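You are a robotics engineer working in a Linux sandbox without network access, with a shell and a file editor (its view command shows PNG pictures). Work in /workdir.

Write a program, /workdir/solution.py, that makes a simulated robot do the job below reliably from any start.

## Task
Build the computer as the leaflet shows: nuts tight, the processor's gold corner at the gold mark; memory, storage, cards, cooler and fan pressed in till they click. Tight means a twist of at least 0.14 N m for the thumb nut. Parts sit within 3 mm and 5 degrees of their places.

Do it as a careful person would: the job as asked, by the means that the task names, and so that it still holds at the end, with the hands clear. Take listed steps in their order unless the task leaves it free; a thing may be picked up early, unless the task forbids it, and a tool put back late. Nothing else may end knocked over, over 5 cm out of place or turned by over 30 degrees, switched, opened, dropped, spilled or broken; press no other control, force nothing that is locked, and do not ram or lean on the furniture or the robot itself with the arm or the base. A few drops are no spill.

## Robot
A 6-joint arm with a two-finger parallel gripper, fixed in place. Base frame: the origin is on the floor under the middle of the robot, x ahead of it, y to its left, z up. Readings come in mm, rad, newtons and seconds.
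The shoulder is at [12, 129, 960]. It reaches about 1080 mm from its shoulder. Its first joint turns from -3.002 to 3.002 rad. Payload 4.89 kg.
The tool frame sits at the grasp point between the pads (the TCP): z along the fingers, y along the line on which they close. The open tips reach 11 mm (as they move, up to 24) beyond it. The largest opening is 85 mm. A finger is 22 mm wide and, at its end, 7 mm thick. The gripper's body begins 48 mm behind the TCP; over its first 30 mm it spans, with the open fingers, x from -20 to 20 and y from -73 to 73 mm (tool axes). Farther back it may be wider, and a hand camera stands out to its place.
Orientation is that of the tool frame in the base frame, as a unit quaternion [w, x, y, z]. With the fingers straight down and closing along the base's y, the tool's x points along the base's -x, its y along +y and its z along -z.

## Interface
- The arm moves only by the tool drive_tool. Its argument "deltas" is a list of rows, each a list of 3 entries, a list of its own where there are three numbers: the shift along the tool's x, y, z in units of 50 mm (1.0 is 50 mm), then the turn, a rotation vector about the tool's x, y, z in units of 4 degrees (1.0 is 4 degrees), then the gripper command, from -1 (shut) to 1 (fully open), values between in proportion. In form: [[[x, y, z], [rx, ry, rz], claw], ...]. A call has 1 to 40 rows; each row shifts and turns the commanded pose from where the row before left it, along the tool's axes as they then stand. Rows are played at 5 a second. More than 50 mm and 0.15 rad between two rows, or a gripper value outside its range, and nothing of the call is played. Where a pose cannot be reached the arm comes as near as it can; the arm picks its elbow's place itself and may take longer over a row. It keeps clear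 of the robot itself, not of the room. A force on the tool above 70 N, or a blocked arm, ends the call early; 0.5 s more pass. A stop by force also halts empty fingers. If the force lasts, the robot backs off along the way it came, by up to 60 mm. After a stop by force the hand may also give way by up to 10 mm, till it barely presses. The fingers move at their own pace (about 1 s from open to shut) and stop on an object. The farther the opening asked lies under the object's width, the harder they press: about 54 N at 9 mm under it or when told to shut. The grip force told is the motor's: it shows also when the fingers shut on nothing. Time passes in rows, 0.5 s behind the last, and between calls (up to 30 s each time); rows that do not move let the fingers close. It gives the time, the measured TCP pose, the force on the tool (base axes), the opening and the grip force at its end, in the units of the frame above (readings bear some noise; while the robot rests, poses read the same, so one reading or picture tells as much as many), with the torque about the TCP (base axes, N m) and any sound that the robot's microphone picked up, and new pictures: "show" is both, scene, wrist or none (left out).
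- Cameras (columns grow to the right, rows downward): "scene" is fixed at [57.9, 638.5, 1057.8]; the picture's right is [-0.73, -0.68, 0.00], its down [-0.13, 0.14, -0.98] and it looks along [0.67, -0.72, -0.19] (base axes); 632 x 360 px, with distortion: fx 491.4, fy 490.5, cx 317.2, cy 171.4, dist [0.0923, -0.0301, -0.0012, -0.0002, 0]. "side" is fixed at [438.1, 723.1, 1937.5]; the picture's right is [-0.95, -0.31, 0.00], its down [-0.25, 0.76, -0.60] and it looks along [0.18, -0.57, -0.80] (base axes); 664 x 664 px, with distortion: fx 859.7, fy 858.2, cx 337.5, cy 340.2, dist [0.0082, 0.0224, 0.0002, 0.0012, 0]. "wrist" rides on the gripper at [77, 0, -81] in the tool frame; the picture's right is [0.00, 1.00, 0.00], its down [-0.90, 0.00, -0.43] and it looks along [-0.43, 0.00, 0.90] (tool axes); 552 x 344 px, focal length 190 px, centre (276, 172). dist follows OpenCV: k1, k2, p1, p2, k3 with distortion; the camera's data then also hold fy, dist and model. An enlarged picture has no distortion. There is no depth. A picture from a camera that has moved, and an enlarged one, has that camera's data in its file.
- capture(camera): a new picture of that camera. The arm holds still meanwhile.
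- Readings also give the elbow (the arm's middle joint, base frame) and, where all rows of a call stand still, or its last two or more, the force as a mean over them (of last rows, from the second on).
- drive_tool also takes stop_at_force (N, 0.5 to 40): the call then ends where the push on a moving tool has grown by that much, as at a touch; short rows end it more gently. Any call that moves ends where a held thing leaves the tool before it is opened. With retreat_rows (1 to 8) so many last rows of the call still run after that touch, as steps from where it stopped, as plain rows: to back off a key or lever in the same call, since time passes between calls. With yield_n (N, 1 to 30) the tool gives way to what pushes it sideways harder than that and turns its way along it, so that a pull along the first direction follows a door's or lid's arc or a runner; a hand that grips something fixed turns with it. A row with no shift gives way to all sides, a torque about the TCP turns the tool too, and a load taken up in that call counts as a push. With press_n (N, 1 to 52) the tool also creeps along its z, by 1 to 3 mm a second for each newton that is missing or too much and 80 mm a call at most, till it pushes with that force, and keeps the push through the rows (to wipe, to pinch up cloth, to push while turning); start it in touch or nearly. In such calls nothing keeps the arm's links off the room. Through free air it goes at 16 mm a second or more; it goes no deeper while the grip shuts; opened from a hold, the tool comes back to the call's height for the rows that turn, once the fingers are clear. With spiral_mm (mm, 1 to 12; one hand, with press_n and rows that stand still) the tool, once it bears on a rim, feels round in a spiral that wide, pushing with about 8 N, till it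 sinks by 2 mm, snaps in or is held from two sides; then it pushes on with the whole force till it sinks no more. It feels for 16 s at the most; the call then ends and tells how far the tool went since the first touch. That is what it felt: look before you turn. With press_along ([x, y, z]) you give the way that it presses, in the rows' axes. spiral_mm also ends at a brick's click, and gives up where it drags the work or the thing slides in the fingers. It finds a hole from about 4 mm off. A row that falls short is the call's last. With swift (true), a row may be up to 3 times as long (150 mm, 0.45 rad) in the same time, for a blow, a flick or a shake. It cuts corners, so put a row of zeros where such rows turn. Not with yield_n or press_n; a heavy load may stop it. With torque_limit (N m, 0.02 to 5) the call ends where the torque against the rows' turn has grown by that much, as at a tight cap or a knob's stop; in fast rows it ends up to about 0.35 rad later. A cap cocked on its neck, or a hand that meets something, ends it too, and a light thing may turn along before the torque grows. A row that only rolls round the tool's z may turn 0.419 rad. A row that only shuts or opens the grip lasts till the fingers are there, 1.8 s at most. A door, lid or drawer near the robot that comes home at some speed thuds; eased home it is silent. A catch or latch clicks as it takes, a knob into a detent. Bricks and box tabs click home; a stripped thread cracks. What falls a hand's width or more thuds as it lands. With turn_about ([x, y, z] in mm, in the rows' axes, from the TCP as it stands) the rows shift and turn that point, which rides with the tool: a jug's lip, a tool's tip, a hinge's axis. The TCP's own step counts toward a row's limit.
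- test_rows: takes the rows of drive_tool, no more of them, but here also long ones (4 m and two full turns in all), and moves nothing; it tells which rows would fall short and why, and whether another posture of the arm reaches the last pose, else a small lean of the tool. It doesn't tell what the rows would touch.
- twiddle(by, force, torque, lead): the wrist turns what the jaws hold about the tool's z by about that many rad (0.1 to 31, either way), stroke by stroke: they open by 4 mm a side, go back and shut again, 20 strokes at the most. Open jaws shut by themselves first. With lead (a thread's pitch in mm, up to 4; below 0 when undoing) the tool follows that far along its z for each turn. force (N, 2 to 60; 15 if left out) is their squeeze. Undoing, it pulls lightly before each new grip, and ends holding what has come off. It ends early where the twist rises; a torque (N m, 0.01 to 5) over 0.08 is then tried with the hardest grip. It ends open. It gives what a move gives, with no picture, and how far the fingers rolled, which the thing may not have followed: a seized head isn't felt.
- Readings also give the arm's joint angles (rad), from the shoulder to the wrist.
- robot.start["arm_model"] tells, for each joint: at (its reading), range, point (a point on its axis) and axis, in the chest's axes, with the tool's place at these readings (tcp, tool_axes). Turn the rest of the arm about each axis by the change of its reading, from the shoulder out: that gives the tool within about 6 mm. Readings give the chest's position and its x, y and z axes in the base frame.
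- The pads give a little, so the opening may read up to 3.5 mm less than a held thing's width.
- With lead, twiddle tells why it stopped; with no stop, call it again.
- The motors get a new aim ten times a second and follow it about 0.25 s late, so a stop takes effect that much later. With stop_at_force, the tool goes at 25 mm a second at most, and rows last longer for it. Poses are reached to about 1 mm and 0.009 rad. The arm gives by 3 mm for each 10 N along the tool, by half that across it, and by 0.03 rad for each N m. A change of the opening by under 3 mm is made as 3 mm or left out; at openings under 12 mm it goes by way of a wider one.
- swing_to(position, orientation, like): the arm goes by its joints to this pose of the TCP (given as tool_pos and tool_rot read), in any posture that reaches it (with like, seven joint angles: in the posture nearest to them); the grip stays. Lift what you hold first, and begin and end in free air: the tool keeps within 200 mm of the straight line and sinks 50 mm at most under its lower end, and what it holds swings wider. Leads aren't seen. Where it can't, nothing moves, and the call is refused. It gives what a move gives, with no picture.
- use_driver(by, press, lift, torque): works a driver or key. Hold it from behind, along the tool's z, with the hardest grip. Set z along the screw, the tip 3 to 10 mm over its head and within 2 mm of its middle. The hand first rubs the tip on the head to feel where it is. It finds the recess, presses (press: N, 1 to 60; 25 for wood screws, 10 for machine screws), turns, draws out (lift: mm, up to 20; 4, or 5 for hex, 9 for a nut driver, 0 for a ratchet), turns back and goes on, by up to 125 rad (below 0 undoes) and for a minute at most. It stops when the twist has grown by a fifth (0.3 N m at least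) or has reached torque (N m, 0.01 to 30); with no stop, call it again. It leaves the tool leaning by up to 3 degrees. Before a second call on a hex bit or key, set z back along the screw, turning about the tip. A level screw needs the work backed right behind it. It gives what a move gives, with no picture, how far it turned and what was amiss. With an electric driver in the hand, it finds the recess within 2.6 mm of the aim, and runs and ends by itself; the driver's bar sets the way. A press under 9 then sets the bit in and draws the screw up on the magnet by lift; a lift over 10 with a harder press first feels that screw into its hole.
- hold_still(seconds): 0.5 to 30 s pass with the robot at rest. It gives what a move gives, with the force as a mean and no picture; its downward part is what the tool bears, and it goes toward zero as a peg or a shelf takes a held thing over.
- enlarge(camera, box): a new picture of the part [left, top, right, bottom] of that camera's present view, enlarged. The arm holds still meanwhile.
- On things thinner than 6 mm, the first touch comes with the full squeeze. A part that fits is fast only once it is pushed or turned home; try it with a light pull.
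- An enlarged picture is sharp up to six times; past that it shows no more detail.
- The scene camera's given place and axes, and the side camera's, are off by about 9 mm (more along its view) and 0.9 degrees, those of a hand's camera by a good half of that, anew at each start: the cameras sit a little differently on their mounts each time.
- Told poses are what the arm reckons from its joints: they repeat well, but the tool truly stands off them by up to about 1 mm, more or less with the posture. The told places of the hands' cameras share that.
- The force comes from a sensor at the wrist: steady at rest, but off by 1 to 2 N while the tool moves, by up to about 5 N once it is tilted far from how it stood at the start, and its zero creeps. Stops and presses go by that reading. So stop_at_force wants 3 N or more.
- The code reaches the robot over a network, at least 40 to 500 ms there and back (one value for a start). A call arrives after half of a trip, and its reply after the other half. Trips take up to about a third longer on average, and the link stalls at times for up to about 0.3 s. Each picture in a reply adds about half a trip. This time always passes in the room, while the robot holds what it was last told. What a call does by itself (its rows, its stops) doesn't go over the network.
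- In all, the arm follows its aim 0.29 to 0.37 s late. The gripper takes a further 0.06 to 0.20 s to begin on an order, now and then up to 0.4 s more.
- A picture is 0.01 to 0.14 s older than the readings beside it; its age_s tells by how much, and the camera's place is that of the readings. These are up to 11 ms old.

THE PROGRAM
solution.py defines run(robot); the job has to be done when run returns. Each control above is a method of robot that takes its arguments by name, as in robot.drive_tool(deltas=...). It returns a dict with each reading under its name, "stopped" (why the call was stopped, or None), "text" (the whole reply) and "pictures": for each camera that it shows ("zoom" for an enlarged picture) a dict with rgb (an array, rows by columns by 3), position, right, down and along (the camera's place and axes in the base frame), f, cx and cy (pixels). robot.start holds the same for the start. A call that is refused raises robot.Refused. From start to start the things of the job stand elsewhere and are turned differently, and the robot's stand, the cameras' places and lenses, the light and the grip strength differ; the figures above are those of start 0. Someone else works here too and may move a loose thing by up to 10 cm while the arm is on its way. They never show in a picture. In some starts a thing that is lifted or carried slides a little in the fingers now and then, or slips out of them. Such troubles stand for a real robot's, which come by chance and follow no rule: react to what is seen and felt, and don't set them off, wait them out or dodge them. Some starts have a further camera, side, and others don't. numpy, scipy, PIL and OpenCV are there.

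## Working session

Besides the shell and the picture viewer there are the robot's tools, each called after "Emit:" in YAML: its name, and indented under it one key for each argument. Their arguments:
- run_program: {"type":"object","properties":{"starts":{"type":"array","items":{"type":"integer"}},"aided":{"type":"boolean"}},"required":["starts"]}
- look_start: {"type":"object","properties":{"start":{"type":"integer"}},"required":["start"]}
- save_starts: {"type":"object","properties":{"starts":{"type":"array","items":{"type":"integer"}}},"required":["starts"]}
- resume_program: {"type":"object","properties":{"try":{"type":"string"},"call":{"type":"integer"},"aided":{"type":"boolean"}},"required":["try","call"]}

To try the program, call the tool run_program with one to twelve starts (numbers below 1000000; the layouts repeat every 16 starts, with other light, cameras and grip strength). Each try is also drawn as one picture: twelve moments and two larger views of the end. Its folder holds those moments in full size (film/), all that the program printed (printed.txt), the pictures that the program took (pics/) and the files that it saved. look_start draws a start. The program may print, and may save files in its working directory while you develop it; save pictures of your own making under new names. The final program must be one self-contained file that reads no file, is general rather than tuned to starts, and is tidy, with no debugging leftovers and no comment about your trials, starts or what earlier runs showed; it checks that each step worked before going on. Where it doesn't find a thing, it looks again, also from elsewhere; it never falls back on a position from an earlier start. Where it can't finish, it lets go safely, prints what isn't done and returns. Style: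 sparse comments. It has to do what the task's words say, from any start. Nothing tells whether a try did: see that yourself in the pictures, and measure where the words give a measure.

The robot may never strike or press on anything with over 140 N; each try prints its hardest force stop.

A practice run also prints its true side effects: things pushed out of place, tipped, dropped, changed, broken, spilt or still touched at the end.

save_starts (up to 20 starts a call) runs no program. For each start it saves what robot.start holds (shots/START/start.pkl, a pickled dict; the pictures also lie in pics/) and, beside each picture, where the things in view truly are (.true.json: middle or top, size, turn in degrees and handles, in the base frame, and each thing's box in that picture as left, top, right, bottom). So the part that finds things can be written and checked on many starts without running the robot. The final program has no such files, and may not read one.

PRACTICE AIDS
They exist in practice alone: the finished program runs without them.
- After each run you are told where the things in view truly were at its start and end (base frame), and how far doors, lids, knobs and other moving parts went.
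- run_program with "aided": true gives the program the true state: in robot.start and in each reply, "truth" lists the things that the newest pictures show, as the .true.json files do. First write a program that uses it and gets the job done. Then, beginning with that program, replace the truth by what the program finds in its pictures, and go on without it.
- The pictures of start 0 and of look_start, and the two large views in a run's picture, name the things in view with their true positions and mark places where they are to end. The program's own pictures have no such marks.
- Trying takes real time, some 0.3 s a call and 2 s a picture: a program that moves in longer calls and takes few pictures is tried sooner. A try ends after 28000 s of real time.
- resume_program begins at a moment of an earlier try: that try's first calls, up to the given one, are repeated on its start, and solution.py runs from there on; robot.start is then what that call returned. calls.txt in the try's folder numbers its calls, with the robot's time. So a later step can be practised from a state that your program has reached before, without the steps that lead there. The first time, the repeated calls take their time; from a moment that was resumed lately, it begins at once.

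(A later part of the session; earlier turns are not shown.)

```bash
cd /workdir && for s in 208 209 210 211 212 213 214 215 216 218 220 221; do echo "== $s: $(grep -h "RESULT\|TOUCH" runs/026_start$s/log.txt | grep -v "spacer\|nut" | awk '{ if ($1=="TOUCH") t=$NF; else printf "%s%s:%s>%s/%s ", substr($2,1,4), ($4 ~ /^[12]$/ && $2=="memory")?$4:"", t, $NF, $(NF-2) }')"; done; echo;  for s in 208 209 210 211 212 213 214 215 216 218 220 221; do echo "== $s: $(grep -h "RESULT\|TOUCH" runs/026_start$s/log.txt | grep "spacer\|nut" | awk '{ if ($1=="TOUCH") t=$NF; else printf "%s%s:%s>%s ", substr($2,1,1), $3, t, $NF }')"; done
```

```text
== 208: main:1.1>1.1/0 stor:1.1>-0.4/1 proc:2.4>0.8/0 memo1:8.5>0.3/1 memo2:8.3>0.5/1 cool:1.6>1.6/0 fan:31.4>-1.3/1 netw:8.1>-0.7/1 grap:5.6>-0.7/1 driv:0.7>0.7/0 powe:0.5>0.5/0 
== 209: main:1.6>1.6/0 stor:1.5>0.2/1 proc:-0.5>-0.5/0 memo1:6.1>-0.4/1 memo2:4.1>0.2/1 cool:2.3>1.1/1 fan:33.3>-0.5/1 netw:7.4>-0.8/1 grap:4.0>-0.1/1 driv:15.3>-1.5/0 powe:12.2>-0.6/0 
== 210: main:1.2>1.2/0 stor:1.2>0.2/1 proc:0.5>0.5/0 memo1:8.3>0.3/1 memo2:10.1>10.1/0 memo2:8.6>0.3/1 cool:2.3>1.1/1 fan:0.5>-0.8/1 netw:7.2>-0.8/1 grap:1.0>1.0/0 driv:16.6>-0.4/0 powe:0.9>0.9/0 
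== 211: main:1.1>1.1/0 stor:0.4>-2.6/1 proc:1.6>-0.8/0 memo1:7.3>0.4/1 memo2:7.7>-0.3/1 cool:2.3>0.3/1 fan:-1.7>-2.9/1 netw:8.4>-0.3/1 grap:1.1>-0.2/1 driv:-0.6>-0.6/0 powe:12.4>-0.5/0 
== 212: main:13.3>1.1/0 stor:1.4>0.1/1 proc:2.2>0.3/0 memo1:4.7>-1.8/1 memo2:7.2>-0.9/1 cool:2.3>0.1/1 fan:30.6>-1.8/1 netw:6.7>-0.9/1 grap:1.5>0.5/1 driv:17.7>5.7/0 driv:1.1>1.1/0 powe:1.1>1.1/0 
== 213: main:2.0>2.0/0 stor:1.3>-3.4/1 proc:2.0>-0.0/0 memo1:5.7>0.7/1 memo2:7.3>0.4/1 cool:2.4>1.1/1 fan:4.1>2.9/1 netw:7.2>-1.1/1 grap:4.3>-0.8/1 driv:0.1>0.1/0 powe:13.2>-0.6/0 
== 214: main:1.6>1.6/0 stor:1.4>1.3/0 proc:0.4>0.4/0 memo1:8.7>3.4/0 memo1:8.9>7.8/0 memo1:7.7>5.5/0 memo1:7.3>6.6/0 memo1:8.5>4.2/0 memo1:8.8>3.6/0 memo1:7.4>7.7/0 memo2:9.2>0.7/1 cool:2.4>0.9/1 fan:1.2>0.0/1 grap:1.9>1.9/0 powe:14.9>1.5/0 
== 215: main:1.4>1.4/0 stor:1.1>-0.2/1 proc:1.9>-0.4/0 memo1:7.6>0.2/1 memo2:7.6>-0.5/1 cool:2.6>0.4/1 netw:7.4>-0.3/1 grap:1.3>-0.6/1 driv:-0.1>-0.1/0 
== 216: main:0.9>0.9/0 stor:1.0>1.0/0 proc:2.6>0.4/0 memo1:5.9>0.9/1 memo2:7.1>4.7/0 memo2:9.6>1.0/1 cool:3.1>1.2/1 fan:32.4>17.3/-1 fan:0.2>-0.8/0 netw:8.9>0.5/1 grap:1.0>-0.1/1 driv:15.7>-0.4/0 powe:0.6>0.6/0 
== 218: main:0.5>0.5/0 stor:1.0>-2.2/1 proc:1.4>-0.3/0 memo1:5.6>0.2/1 memo2:6.7>0.5/1 cool:1.8>0.1/1 fan:6.4>-0.6/1 netw:7.8>-0.8/1 grap:0.9>-0.1/1 driv:15.4>-1.1/0 powe:1.3>1.3/0 
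== 220: main:14.1>1.0/0 stor:1.0>1.0/0 stor:2.1>-0.3/1 proc:1.5>0.4/0 memo1:7.5>-0.2/1 memo2:8.3>0.3/1 cool:2.0>0.7/1 fan:29.6>3.8/0 netw:7.6>-1.0/1 grap:1.3>0.0/1 driv:15.5>-0.8/0 powe:13.2>-0.1/0 
== 221: main:13.8>0.3/0 stor:0.9>0.9/0 proc:0.2>0.2/0 memo1:5.0>0.4/1 memo2:7.4>3.0/0 memo2:6.4>4.1/0 memo2:8.2>6.3/0 memo2:5.8>3.3/0 memo2:5.5>2.3/0 memo2:8.6>3.6/0 memo2:8.0>4.5/0 cool:12.5>0.5/1 fan:32.8>0.5/1 netw:8.9>0.4/1 grap:0.7>-0.7/1 driv:0.6>0.6/0 powe:15.1>1.8/0 

== 208: s1:0.4>0.4 s2:-1.0>-1.0 s3:-1.2>-1.2 s4:25.6>-0.4 n1:12.1>5.7 n2:11.5>5.2 n3:11.6>5.1 n4:11.0>4.6 
== 209: s1:-0.0>-0.0 s2:-2.0>-2.0 s3:-0.8>-0.8 s4:-0.3>-0.3 n1:11.8>5.8 n2:5.2>5.2 n3:5.8>5.8 n4:5.8>5.8 
== 210: s1:-0.1>-0.1 s2:-1.2>-1.2 s3:16.3>-1.1 s4:-0.4>-0.4 n1:5.7>5.7 n2:5.4>5.4 n3:6.3>6.3 n4:5.7>5.7 
== 211: s1:-0.5>-0.5 s2:-1.3>-1.3 s3:-0.9>-0.9 s4:-0.3>-0.3 n1:11.9>5.6 n2:11.2>5.0 n3:5.9>5.9 n4:14.1>7.9 
== 212: s1:0.4>0.4 s2:12.4>-1.4 s3:25.0>-0.8 s4:0.2>0.2 n1:12.8>8.0 n2:12.3>6.5 n3:5.8>5.8 n4:13.6>7.8 
== 213: s1:0.3>0.3 s2:-0.5>-0.5 s3:-0.6>-0.6 s4:0.0>0.0 n1:6.5>6.5 n2:5.3>5.3 n3:10.4>4.8 n4:12.1>6.4 
== 214: s1:27.3>0.5 s2:-0.4>-0.4 s3:-1.1>-1.1 s4:-0.2>-0.2 n1:5.5>5.5 n2:11.0>5.0 n3:9.2>2.8 n4:12.8>7.3 
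== 215: s1:-0.6>-0.6 s2:-1.1>-1.1 s3:-0.6>-0.6 s4:0.1>0.1 n1:11.1>5.6 n2:11.3>5.3 n3:5.5>5.5 n4:5.8>5.8 
== 216: s1:0.0>0.0 s2:-0.9>-0.9 s3:-0.9>-0.9 s4:-0.2>-0.2 n1:11.2>5.0 n2:10.8>4.8 n3:11.1>4.7 n4:11.9>5.3 
== 218: s1:26.8>0.4 s2:-0.6>-0.6 s3:-0.4>-0.4 s4:-0.0>-0.0 n1:11.8>5.6 n2:11.8>5.4 n3:11.0>4.7 n4:11.7>5.2 
== 220: s1:0.3>0.3 s2:-0.9>-0.9 s3:-1.1>-1.1 s4:-0.2>-0.2 n1:12.1>5.8 n2:11.0>5.1 n3:11.8>5.4 n4:9.2>5.3 
== 221: s1:0.1>0.1 s2:-0.5>-0.5 s3:15.8>-0.5 s4:0.2>0.2 n1:11.8>5.1 n2:5.4>5.4 n3:5.5>5.5 n4:5.6>5.6 
```

```bash
cd /workdir; wc -l src/*.py; cat src/g_hands.py
```

```text
    92 src/a_base.py
   395 src/b_vision.py
   248 src/c_parts.py
   313 src/d_arm.py
   229 src/e_bench.py
   208 src/f_grips.py
   481 src/g_hands.py
   362 src/h_job.py
    63 src/z_dev.py
  2391 total
# ---------------------------------------------------------------- moving and looking

EMPTY_WAYS = ((125, 0), (165, 0), (165, 70), (220, 40), (220, 140), (300, 220))
LADEN_WAYS = ((25, 0), (45, 0), (65, 0), (90, 0)) + EMPTY_WAYS


class Scout:
    """Moves the hand about the bench and keeps track of what stands where."""

    def __init__(self, robot):
        self.arm, self.bench = Arm(robot), Bench()
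        self.held, self.grasp, self.hold, self.scene_known = None, None, None, False

    def load(self, T):
        return np.zeros((0, 6, 3)) if self.held is None else self.held.shape.boxes(T @ self.hold)

    def body(self, T):
        return np.r_[robot_boxes(T, self.arm.opening if self.held is None else self.grasp.width), self.load(T)]

    def cruise(self, A, B):
        """The way across. A held part keeps to a straight line, and with it over the desk."""
        if self.held is None:
            return sweep(A, B, 44)

        def place(T):
            return np.r_[apply(T @ self.hold, self.held.shape.middle)[:2], lowest(self.body(T))]

        path, a, b = sweep(A, B, 24), place(A), place(B)
        return polyline(A, *[lifted(shift(*(a + (b - a) * k / len(path) - place(T))) @ T) for k, T in enumerate(path, 1)])

    def route(self, start, goal):
        """Up, across above what is in the way, and down to the goal; None if no such way is free."""
        obstacles, desk = self.bench.obstacles(self.held), self.bench.desk
        if gap(start, goal)[0] < 45 and gap(start, goal)[1] < 0.1 and goal[2, 3] > start[2, 3]:
            return between(start, goal)
        ways, step, dwell = (EMPTY_WAYS, 44, 1) if self.held is None else (LADEN_WAYS, 24, 2)
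        first, last = (clearance(self.body(T), obstacles) for T in (start, goal))
        best, most, least = None, -np.inf, min(first, last, 4) - 2
        chosen = None, None, -99  # dev
        for height, pull in ways:
            try:
                tops = [lifted(T, max(0, desk + height - lowest(self.body(T)))) for T in (start, goal)]
                ends = [lifted(T, 0, pull) for T in tops]
                across = [ends[0]] * dwell + self.cruise(*ends) + [ends[1]] * dwell
            except Failed:
                continue
            path = polyline(start, tops[0], ends[0], step=step) + across + polyline(ends[1], tops[1], goal, step=step)
            if self.held is None:
                worst = min(lowest(self.body(T)) for T in across) - desk - 105
            else:
                worst = min(clearance(self.load(T), obstacles) for T in across) - 14
            if worst - height / 100 > most and followable(path):
                rooms = np.array([clearance(self.body(T), obstacles) for T in path])
                wanted = [min(20, first + gap(T, start)[0] / 12, last + gap(T, goal)[0] / 12) - 3 for T in path]
                worst = min(worst, *(rooms - wanted))
                if worst - height / 100 > most and (worst > -7 or rooms.min() > least):
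                    best, most = path, worst - height / 100
                    chosen = height, pull, round(worst, 1)  # dev
                if worst >= 0:
                    break
        say('route', *chosen)  # dev
        return best

    def sidestep(self, T):
        """The pose near T from which the way up is clearest."""
        obstacles = self.bench.obstacles(self.held)

        def room(aside):
            path = polyline(T, aside, lifted(aside, 160), step=12)
            return min(clearance(self.body(P), obstacles, 10) for P in path) - gap(T, aside)[0] / 20

        steps = [shift(r * np.cos(a), r * np.sin(a)) @ T for r in (25, 60) for a in np.arange(8) * np.pi / 4]
        return max([T] + [aside for aside in steps if followable([T, aside])], key=room)

    def travel(self, goal):
        start = self.arm.aim
        path = self.route(start, goal)
        if path is None:
            first, last = self.sidestep(start), self.sidestep(goal)
            path = self.route(first, last)
            if path is None:
                raise Failed('found no free way')
            path = polyline(start, first, step=24) + path + polyline(last, goal, step=24)
        self.arm.glide(path)

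    def vantage(self, T):
        """The pose, moved toward the middle of the bench as far as the arm needs to stand free."""
        obstacles, inward = self.bench.obstacles(), apply(self.bench.tray.T, (50, -120, 330)) - T[:3, 3]
        for share in np.linspace(0, 1, 11):
            free = lifted(shift(*inward * share) @ T)
            if clearance(self.body(free), obstacles) > 15:
                break
        return free

    def find_tray(self):
        bench, arm = self.bench, self.arm
        for way in np.radians((-10, -45, 25, -80, 60)):
            self.travel(turn(Z, way) @ shift(480, 0, 1150) @ hand(0, 25 * DEG))
            overview = arm.look()
            fit = bench.find(bench.tray, [arm.look(2, (u, 135)) for u in (150, 276, 402)])
            if fit is not None and fit.quality() > 0.5:
                bench.tray.T = fit.T
                return overview
        raise Failed('found no tray')

    def round_tray(self):
        """Views of the tray from several sides, which give the camera's true place on the hand."""
        middle, views = apply(self.bench.tray.T, (50, -10, 0)), []
        for spin, lean in ((140, 20), (70, 20), (0, 0), (-90, 20)):
            rotation = turn(Z, bearing(middle)) @ turn(Y, -lean * DEG) @ hand(spin * DEG)
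            self.travel(lifted(shift(*middle) @ rotation @ shift(z=-190)))
            views.append(self.arm.look(1.3, (276, 172)))
        return views

    def scan(self):
        """Pictures of the whole desk."""
        tray, views = self.bench.tray.T, []
        stations = [lifted(shift(*apply(tray, (x, -150, 320))) @ hand(yaw_of(tray) + 90 * DEG, 3 * DEG))
                    for x in (-350, -100, 150, 400)]
        if gap(self.arm.aim, stations[-1])[0] < gap(self.arm.aim, stations[0])[0]:
            stations.reverse()
        for station in stations:
            self.travel(station)
            views += [self.arm.look(2.1, (276, v)) for v in (82, 180)]
        return views

    def place_scene_camera(self):
        """Finds the fixed camera's true place from its view of the work."""
        bench, scene = self.bench, self.arm.scene
        work = bench.board if bench.board.fixed else bench.tray
        view = self.arm.watch(work.shape.corners(work.T), 50)
        scene.balance([view])
        self.scene_known |= register(view, work.shape, work.T, work.middle, 35, bench.others(work))
        scene.mount = view.mount

    def survey(self):
        bench, arm = self.bench, self.arm
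        overview = self.find_tray()
        bench.find_leaflet([overview])
        close, views = self.round_tray(), self.scan()
        arm.wrist.balance(views)
        fit = Fit(bench.tray.shape, bench.tray.T, close + views, (20, 20, 5, 0.002, 0.002, 0.05))
        calibrate(fit, arm.wrist.mount)
        say('tray', as_six(fit.T), 'support', fit.support, 'mount', as_six(arm.wrist.mount))  # dev
        if fit.support < 0.6:
            raise Failed('could not measure the tray')
        bench.tray.T = fit.T
        bench.find_leaflet([overview] + views)
        bench.find_rack(views)
        bench.find_loose(views)
        self.place_scene_camera()

    def look_at(self, part, T, margin=10.0):
        return self.arm.look_at(part.shape.corners(T), margin)

    def circle(self, point, radius, distance=190.0, spins=(100, 0, -100)):
        """Pictures of what lies within radius of the point, from several sides."""
        self.arm.opening, views = FULL_OPEN, []
        for spin in spins:
            rotation = hand(bearing(point) + spin * DEG)
            self.travel(self.vantage(shift(*point) @ rotation @ shift(25, 0, -distance)))
            views.append(self.arm.look_at(np.array([point]), radius))
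        return views

    def confirm(self, part, views, span):
        """Refits a part about where it is thought to be; False if it isn't there."""
        level = inv(pose(rotation=part.T[:3, :3]))
        turning = 0.05 if part.fold or part.last is not None else 1e-6
        leaning = (0.02, 0.02) if part.last is not None else (1e-6, 1e-6)
        fit = Fit(part.shape, part.T, views, (span, span, 1, *leaning, turning), self.bench.others(part), level)
        fit.search((span, span, 0, 0, 0, turning if part.fold else 0), span / 5).refine()
        say('confirm', part.name, as_six(inv(part.T @ level) @ fit.T @ level), 'sup %.2f q %.2f' % (fit.support, fit.quality()), fit.seen)  # dev
        there = fit.quality() > 0.5 or (fit.support > 0.7 and fit.seen > min(100, 0.15 * len(part.shape.points)))
        if there:
            self.bench.settle(part, fit.T, views)
        return there

    def follow(self, thing, riders, views):
        """Moves the riders along if the views show that the thing has been pushed."""
        others = self.bench.others(thing)
        still = Fit(thing.shape, thing.T, views, (1, 1, 1e-3, 1e-6, 1e-6, 0.004), others).refine()
        moved = Fit(thing.shape, thing.T, views, PLANAR, others).search((15, 15, 0, 0, 0, 0.06), 2).refine((1.5, 1, 0.5))
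        best = moved if moved.evidence(still) > still.evidence(moved) + 0.2 else still
        distance = np.abs(thing.shape.corners(best.T) - thing.shape.corners(thing.T)).max()
        say('follow', thing.name, as_six(inv(thing.T) @ best.T), 'sup %.2f %.2f' % (still.support, moved.support), best.seen)  # dev
        if best.seen > 0.25 * len(thing.shape.points) and best.support > 0.55 and distance > 1.2:
            change = best.T @ inv(thing.T)
            for rider in riders:
                rider.T = change @ rider.T

    def review(self, views):
        """Checks the things that these views show, and looks in them for the loose parts that are gone."""
        bench = self.bench
        built = [part for part in bench.parts.values() if part.fixed and part.T is not None and part is not bench.rack]
        self.follow(bench.board if bench.board.fixed else bench.tray, built, views)
        if bench.rack.T is None:
            bench.find_rack(views)
        else:
            self.follow(bench.rack, [bench.rack] + [part for part in bench.loose() if part.racked], views)
        for part in bench.loose():
            if part.T is not None:
                shown = max(len(view.outline(part.shape, part.T, bench.others(part))[0]) for view in views)
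                if shown > 0.3 * len(part.shape.points) and not self.confirm(part, views, 4):
                    part.forget()
        bench.find_loose(views)

    def look_around(self, point):
        self.review(self.circle(np.r_[point[:2], self.bench.desk], 170, 230, (0,)))

    def look_for(self, part, places=()):
        """Searches for a missing part, near where it was last and then all over the desk. It may be in one of the places."""
        bench = self.bench
        middle = None if part.last is None else np.r_[apply(part.last, part.shape.middle)[:2], bench.desk + 15]
        if middle is not None:
            views = self.circle(middle, 80 + part.radius)
            log('fallen', self, part, views)  # dev
            fit = bench.locate(part, views, bench.seeds(part, views, middle, 90), places)
            if fit is not None and self.examine(part, fit.T, places):
                return self.review(views)
        views = self.scan()
        self.review(views)
        if part.T is None:
            fit = bench.locate(part, views, bench.seeds(part, views, middle, 220), places)
            if fit is not None:
                self.examine(part, fit.T, places)

    def examine(self, part, T, places=()):
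        """Takes a close look at how a part lies that is roughly at T; False if it isn't there."""
        middle = apply(T, part.shape.middle)
        views = self.circle(middle, part.radius + 15, 150)
        log('fallen', self, part, views)  # dev
        fit = self.bench.locate(part, views, [(middle, 6)], [T, *places])
        if fit is not None:
            self.bench.settle(part, fit.T, views)
            part.last = part.T
        return fit is not None


# ---------------------------------------------------------------- taking and putting down

class Handler(Scout):
    """Takes, carries and puts down parts."""

    def come_near(self, stance):
        """Brings the open hand in line with the grip, as far back from it as there is room for."""
        self.arm.opening, obstacles = stance.opening, self.bench.obstacles()
        for back in (95, 70, 50, 40):
            ready = stance.tool() @ shift(z=-back)
            if followable([raised(ready, 10), ready]) and clearance(self.body(ready), obstacles) > 8:
                break
        self.travel(ready)

    def advance(self, tool):
        return self.arm.line(tool, step=5, rest=1, stop_at_force=5)

    def approach(self, part, stance):
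        """Comes up to the grip with a look from afar and one from near by; False if the part has gone."""
        part.T = stance.T
        self.come_near(stance)
        for back, span in ((30, 5), (6 * stance.grip.feels, 2)):
            if not self.confirm(part, [self.look_at(part, part.T)], span) or gap(stance.T, part.T)[1] > 0.5:
                return False
            stance.T = part.T
            if not self.advance(stance.tool() @ shift(z=-back)):
                return False
        return not stance.grip.feels or self.touch_down(part, stance)

    def touch_down(self, part, stance):
        """Rests the fingertips on what lies under the part, which tells its true height."""
        arm, tool = self.arm, stance.tool()
        sink = TIP_ROOM + 0.3 - tool[2, 2] * (tip_reach(stance.grip.width) - tip_reach(stance.opening))
        touched = not arm.line(raised(tool, 1), raised(tool, -sink - 3), step=2, rest=1, stop_at_force=3)
        early = arm.at[2, 3] - tool[2, 3] + sink
        say('touch_down', touched, round(early, 1))  # dev
        if touched and abs(early) < 2.5:
            part.T = stance.T = raised(part.T, early)
        return early < 2.5

    def close_on(self, part, stance):
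        """Shuts the jaws on the part, lightly if they lean on it in the rack; False if they don't find it there."""
        arm, grip = self.arm, stance.grip
        arm.grip(grip.width - 1.5 if stance.short else 0)
        if not max(1, grip.width - 4) < arm.width < stance.width + 4:
            arm.grip(stance.opening)
            return False
        self.held, self.grasp = part, grip
        self.hold = grip.between_pads(inv(arm.at) @ stance.tool() @ shift(z=stance.short) @ inv(grip.T))
        arm.settled, arm.least_width = 0, max(0.7, 0.6 * grip.width - 3, arm.opening + 0.3 * bool(arm.opening))
        return True

    def draw_out(self, part, stance, idle):
        """Lifts the held part from its slot in the rack, giving way to the side wherever it binds there."""
        arm, T = self.arm, stance.T
        foot, top, yielded = apply(T, (0, 0, 4)), arm.at[2, 3] + RACK_SLOTS[part.name][4] + 3, 0
        for _ in range(24):
            couple = arm.moment(foot, idle) @ T[:3, 0]
            say('DRAW couple %.2f' % couple, (arm.force - idle[0]) @ T[:3, :3], arm.moment(foot, idle) @ T[:3, :3], 'rise %.1f' % (arm.at[2, 3] - top), 'w %.1f/%.1f' % (arm.width, stance.width))  # dev
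            yielded = yielded + 1 if abs(couple) > 0.17 and yielded < 5 else 0
            if yielded:
                aside = np.clip(-2000 * GIVE * couple / (stance.grip.point[2] - 4), -2.5, 2.5)
                arm.line(shift(*aside * T[:3, 1]) @ arm.aim, rest=1)
                continue
            rise = max(3, top - arm.at[2, 3])
            arm.line(raised(arm.aim, rise), step=1.5 if stance.lean else 4, rest=2, stop_at_force=12)
            load = arm.force - idle[0]
            if arm.at[2, 3] > top - 2 and np.linalg.norm(load) < 8:
                if arm.opening:
                    self.clench()
                say('DRAWN w %.1f' % arm.width)  # dev
                if arm.width < stance.grip.width + 2:
                    return
            if load[2] < -35 or arm.at[2, 3] > top + 15:
                break
        arm.line(raised(arm.aim, stance.tool()[2, 3] - arm.aim[2, 3]), step=2, rest=1, stop_at_force=30)
        self.let_go(stance.opening - stance.grip.width)
        part.T = T
        part.misses[stance.grip] += 1
        raise Failed('it is stuck in the rack')

    def clench(self):
        self.arm.least_width = max(0.7, 0.6 * self.grasp.width - 3)
        self.arm.grip(0)

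    def lift(self):
        arm, obstacles = self.arm, self.bench.obstacles(self.held)
        heights = [h for h in (20, 30, 45) if clearance(self.load(raised(arm.at, h)), obstacles) > 2]
        if not arm.line(lifted(arm.aim, min(heights, default=20)), step=10, rest=2):
            raise Failed('it could not be lifted')

    def take(self, part, stance):
        """Grips the part and lifts it free; False if it wasn't as expected."""
        arm = self.arm
        near, idle = self.approach(part, stance), (arm.force, arm.torque)
        if not (near and self.close_on(part, stance)):
            part.misses[stance.grip] += near or bool(arm.stopped)
            self.retreat()
            self.look_around(part.middle)
            return False
        if part.racked:
            self.draw_out(part, stance, idle)
        part.racked = False
        self.lift()
        if stance.short > 4:
            self.firm_up()
        return True

    def retreat(self):
        self.arm.move(lifted(self.arm.aim @ shift(z=-40)))

    def let_go(self, gape):
        arm = self.arm
        self.held.T = arm.at @ self.hold
        self.held, arm.settled, arm.least_width = None, 0, 0
        arm.grip(self.grasp.width + gape)

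    def note_loss(self):
        part, self.held, self.arm.least_width = self.held, None, 0
        part.T = self.arm.at @ self.hold
        part.forget()

    def refit_held(self, views, doubt=False):
        """Measures how the part sits in the jaws: as before, unless it has clearly slid or there is doubt."""
        part, frame = self.held, self.grasp.T @ self.grasp.pads
        others = [(shape, inv(views[0].tool) @ T) for shape, T in self.bench.others(part)]
        views = [view.from_tool() for view in views]
        fit = best = Fit(part.shape, self.hold, views, (0.5, 0.5, 0.4, 0.005, 0.008, 0.005), others, frame).refine()
        for spans, grain in (((9, 0, 10, 0, 0.2, 0), 1.3), ((20, 0, 20, 0, 0.6, 0), 2.5)):
            slid = Fit(part.shape, self.hold, views, (5, 0.5, 5, 0.005, 0.1, 0.005), others, frame)
            slid.T = fit.T
            slid.search(spans, grain).search((3, 0, 3, 0, 0.06, 0), 1).refine((1.5, 1, 0.5, 0.3))
            best = slid if slid.evidence(best) - best.evidence(slid) > 0.25 else best
            if best.support > 0.55:
                break
        hold = self.grasp.between_pads(best.T)
        change = as_six(inv(self.hold @ frame) @ hold @ frame)
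        clear = np.max(np.abs(change[::2]) / (2, 4 if self.grasp.feels else 2, 0.025)) > (0.4 if doubt else 1)
        say('held', part.name, *[(as_six(inv(inv(self.grasp.T) @ frame) @ f.T @ frame) * (1, 1, 1, 1e3, 1e3, 1e3)).round(1) for f in (fit, slid)], 'sup %.2f %.2f gain %.2f' % (fit.support, slid.support, slid.evidence(fit) - fit.evidence(slid)), [len(h) for h in fit.hits], 'SLID' * int(clear))  # dev
        log('held', self, views)  # dev
        if clear:
            self.hold = hold
        part.T = self.arm.at @ self.hold
        log('truth', self)  # dev

    def bringing(self, goal, rise=0.0):
        """The tool's pose that holds the part that far above the goal, as straight as the arm's reach allows."""
        for share in np.linspace(0, 1, 5):
            tool = goal @ inv(pose(self.hold[:3, 3], blend(self.hold, inv(self.grasp.T), share)[:3, :3]))
            if followable([raised(tool, rise + 3), tool]):
                break
        return raised(tool, rise)

    def lower(self, goal):
        """Brings the held part down at the goal till it touches; returns the pose in which it stands there."""
        arm, part = self.arm, self.held
        self.travel(lifted(self.bringing(goal, 22)))
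        self.refit_held([self.look_at(part, arm.at @ self.hold)])
        self.advance(lifted(self.bringing(goal, 18)))
        arm.line(self.bringing(goal, -12), step=4, rest=1, stop_at_force=4)
        T = arm.at @ self.hold
        return flat(*T[:2, 3], goal[2, 3], yaw_of(T @ inv(goal))) @ pose(rotation=goal[:3, :3])

    def set_down(self, goal):
        part, T = self.held, self.lower(goal)
        self.let_go(self.grasp.gape)
        part.T = T
        self.retreat()

    def spot(self, rests):
        """The nearest pose, in one of these rests, in which the held part can be put down with its grip; or None."""
        part = self.held
        part.T, obstacles = self.arm.at @ self.hold, self.bench.obstacles(part)
        stances = (Place(part, T, obstacles).stance(self.grasp) for _, _, T in self.bench.stops(part, rests=rests))
        return next((stance.T for stance in stances if stance.cost < np.inf), None)

    def firm_up(self):
        """Stands a held card on the desk and slides the loosened jaws along it to where they should grip."""
        part, goal = self.held, self.spot([UPRIGHT])
        if goal is not None:
            stance = Stance(self.grasp, self.lower(goal))
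            say('FIRM_UP', as_six(inv(self.arm.at) @ stance.tool()))  # dev
            self.let_go(4)
            self.advance(stance.tool())
            if not self.close_on(part, stance):
                part.forget()
                raise Failed('it fell over')
            self.lift()

    def put_away(self):
        """Puts the held part down on the desk: so that it stays as it is put if its grip allows that."""
        arm, part = self.arm, self.held
        for rests in (part.rests, [UPRIGHT]):
            goal = self.spot(rests)
            if goal is not None:
                return self.set_down(goal)
        arm.line(raised(arm.aim, self.bench.desk - lowest(self.body(arm.aim))), step=5, rest=1, stop_at_force=4)
        self.let_go(self.grasp.gape)
        part.forget()
        self.retreat()

    def clear_way(self, part, goal, cost):
        """Moves a loose neighbour aside if that makes the part much easier to take; False if there is none."""
        bench = self.bench
        for other in bench.loose():
            if other is part or other.T is None or other.racked or np.linalg.norm(other.middle - part.middle) > 190:
                continue
            if plan(part, goal, bench.obstacles(part, other), lambda: bench.stops(part))[0] < cost - STOP_COST:
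                obstacles, leg = bench.obstacles(other), (np.inf, None, None)
                here = Place(other, other.T, obstacles)
                for extra, _, T in bench.stops(other, part.middle):
                    if extra < leg[0]:
                        place = Place(other, T, obstacles, onward=extra)
                        leg = min(leg, best_leg(here, place, leg[0], here), key=lambda leg: leg[0])
                if leg[1] is not None:
                    if self.take(other, leg[1]):
                        self.set_down(leg[2].T)
                    return True
        return False

    def fetch(self, part, T, rise, choices):
        """Takes the part, by way of stops if need be; returns which of its like poses at T to aim for."""
        bench = self.bench
        for _ in range(8):
            for missing in bench.loose():
                if missing.T is None:
                    self.look_for(missing, [T] * (missing is part))
            if part.T is None:
                raise Failed('it was not found')
            goal = Place(part, T, bench.obstacles(part), rise, choices)
            cost, start, end, direct = plan(part, goal, goal.obstacles, lambda: bench.stops(part))
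            if cost > GOOD_ENOUGH + STOP_COST and self.clear_way(part, goal, cost):
                continue
            if start is None:
                raise Failed('found no way to grip it')
            if self.take(part, start):
                checkpoint(self, 'taken ' + part.name)  # dev
                if direct:
                    return end.T
                self.set_down(end.T)
        raise Failed('it could not be gripped')
```

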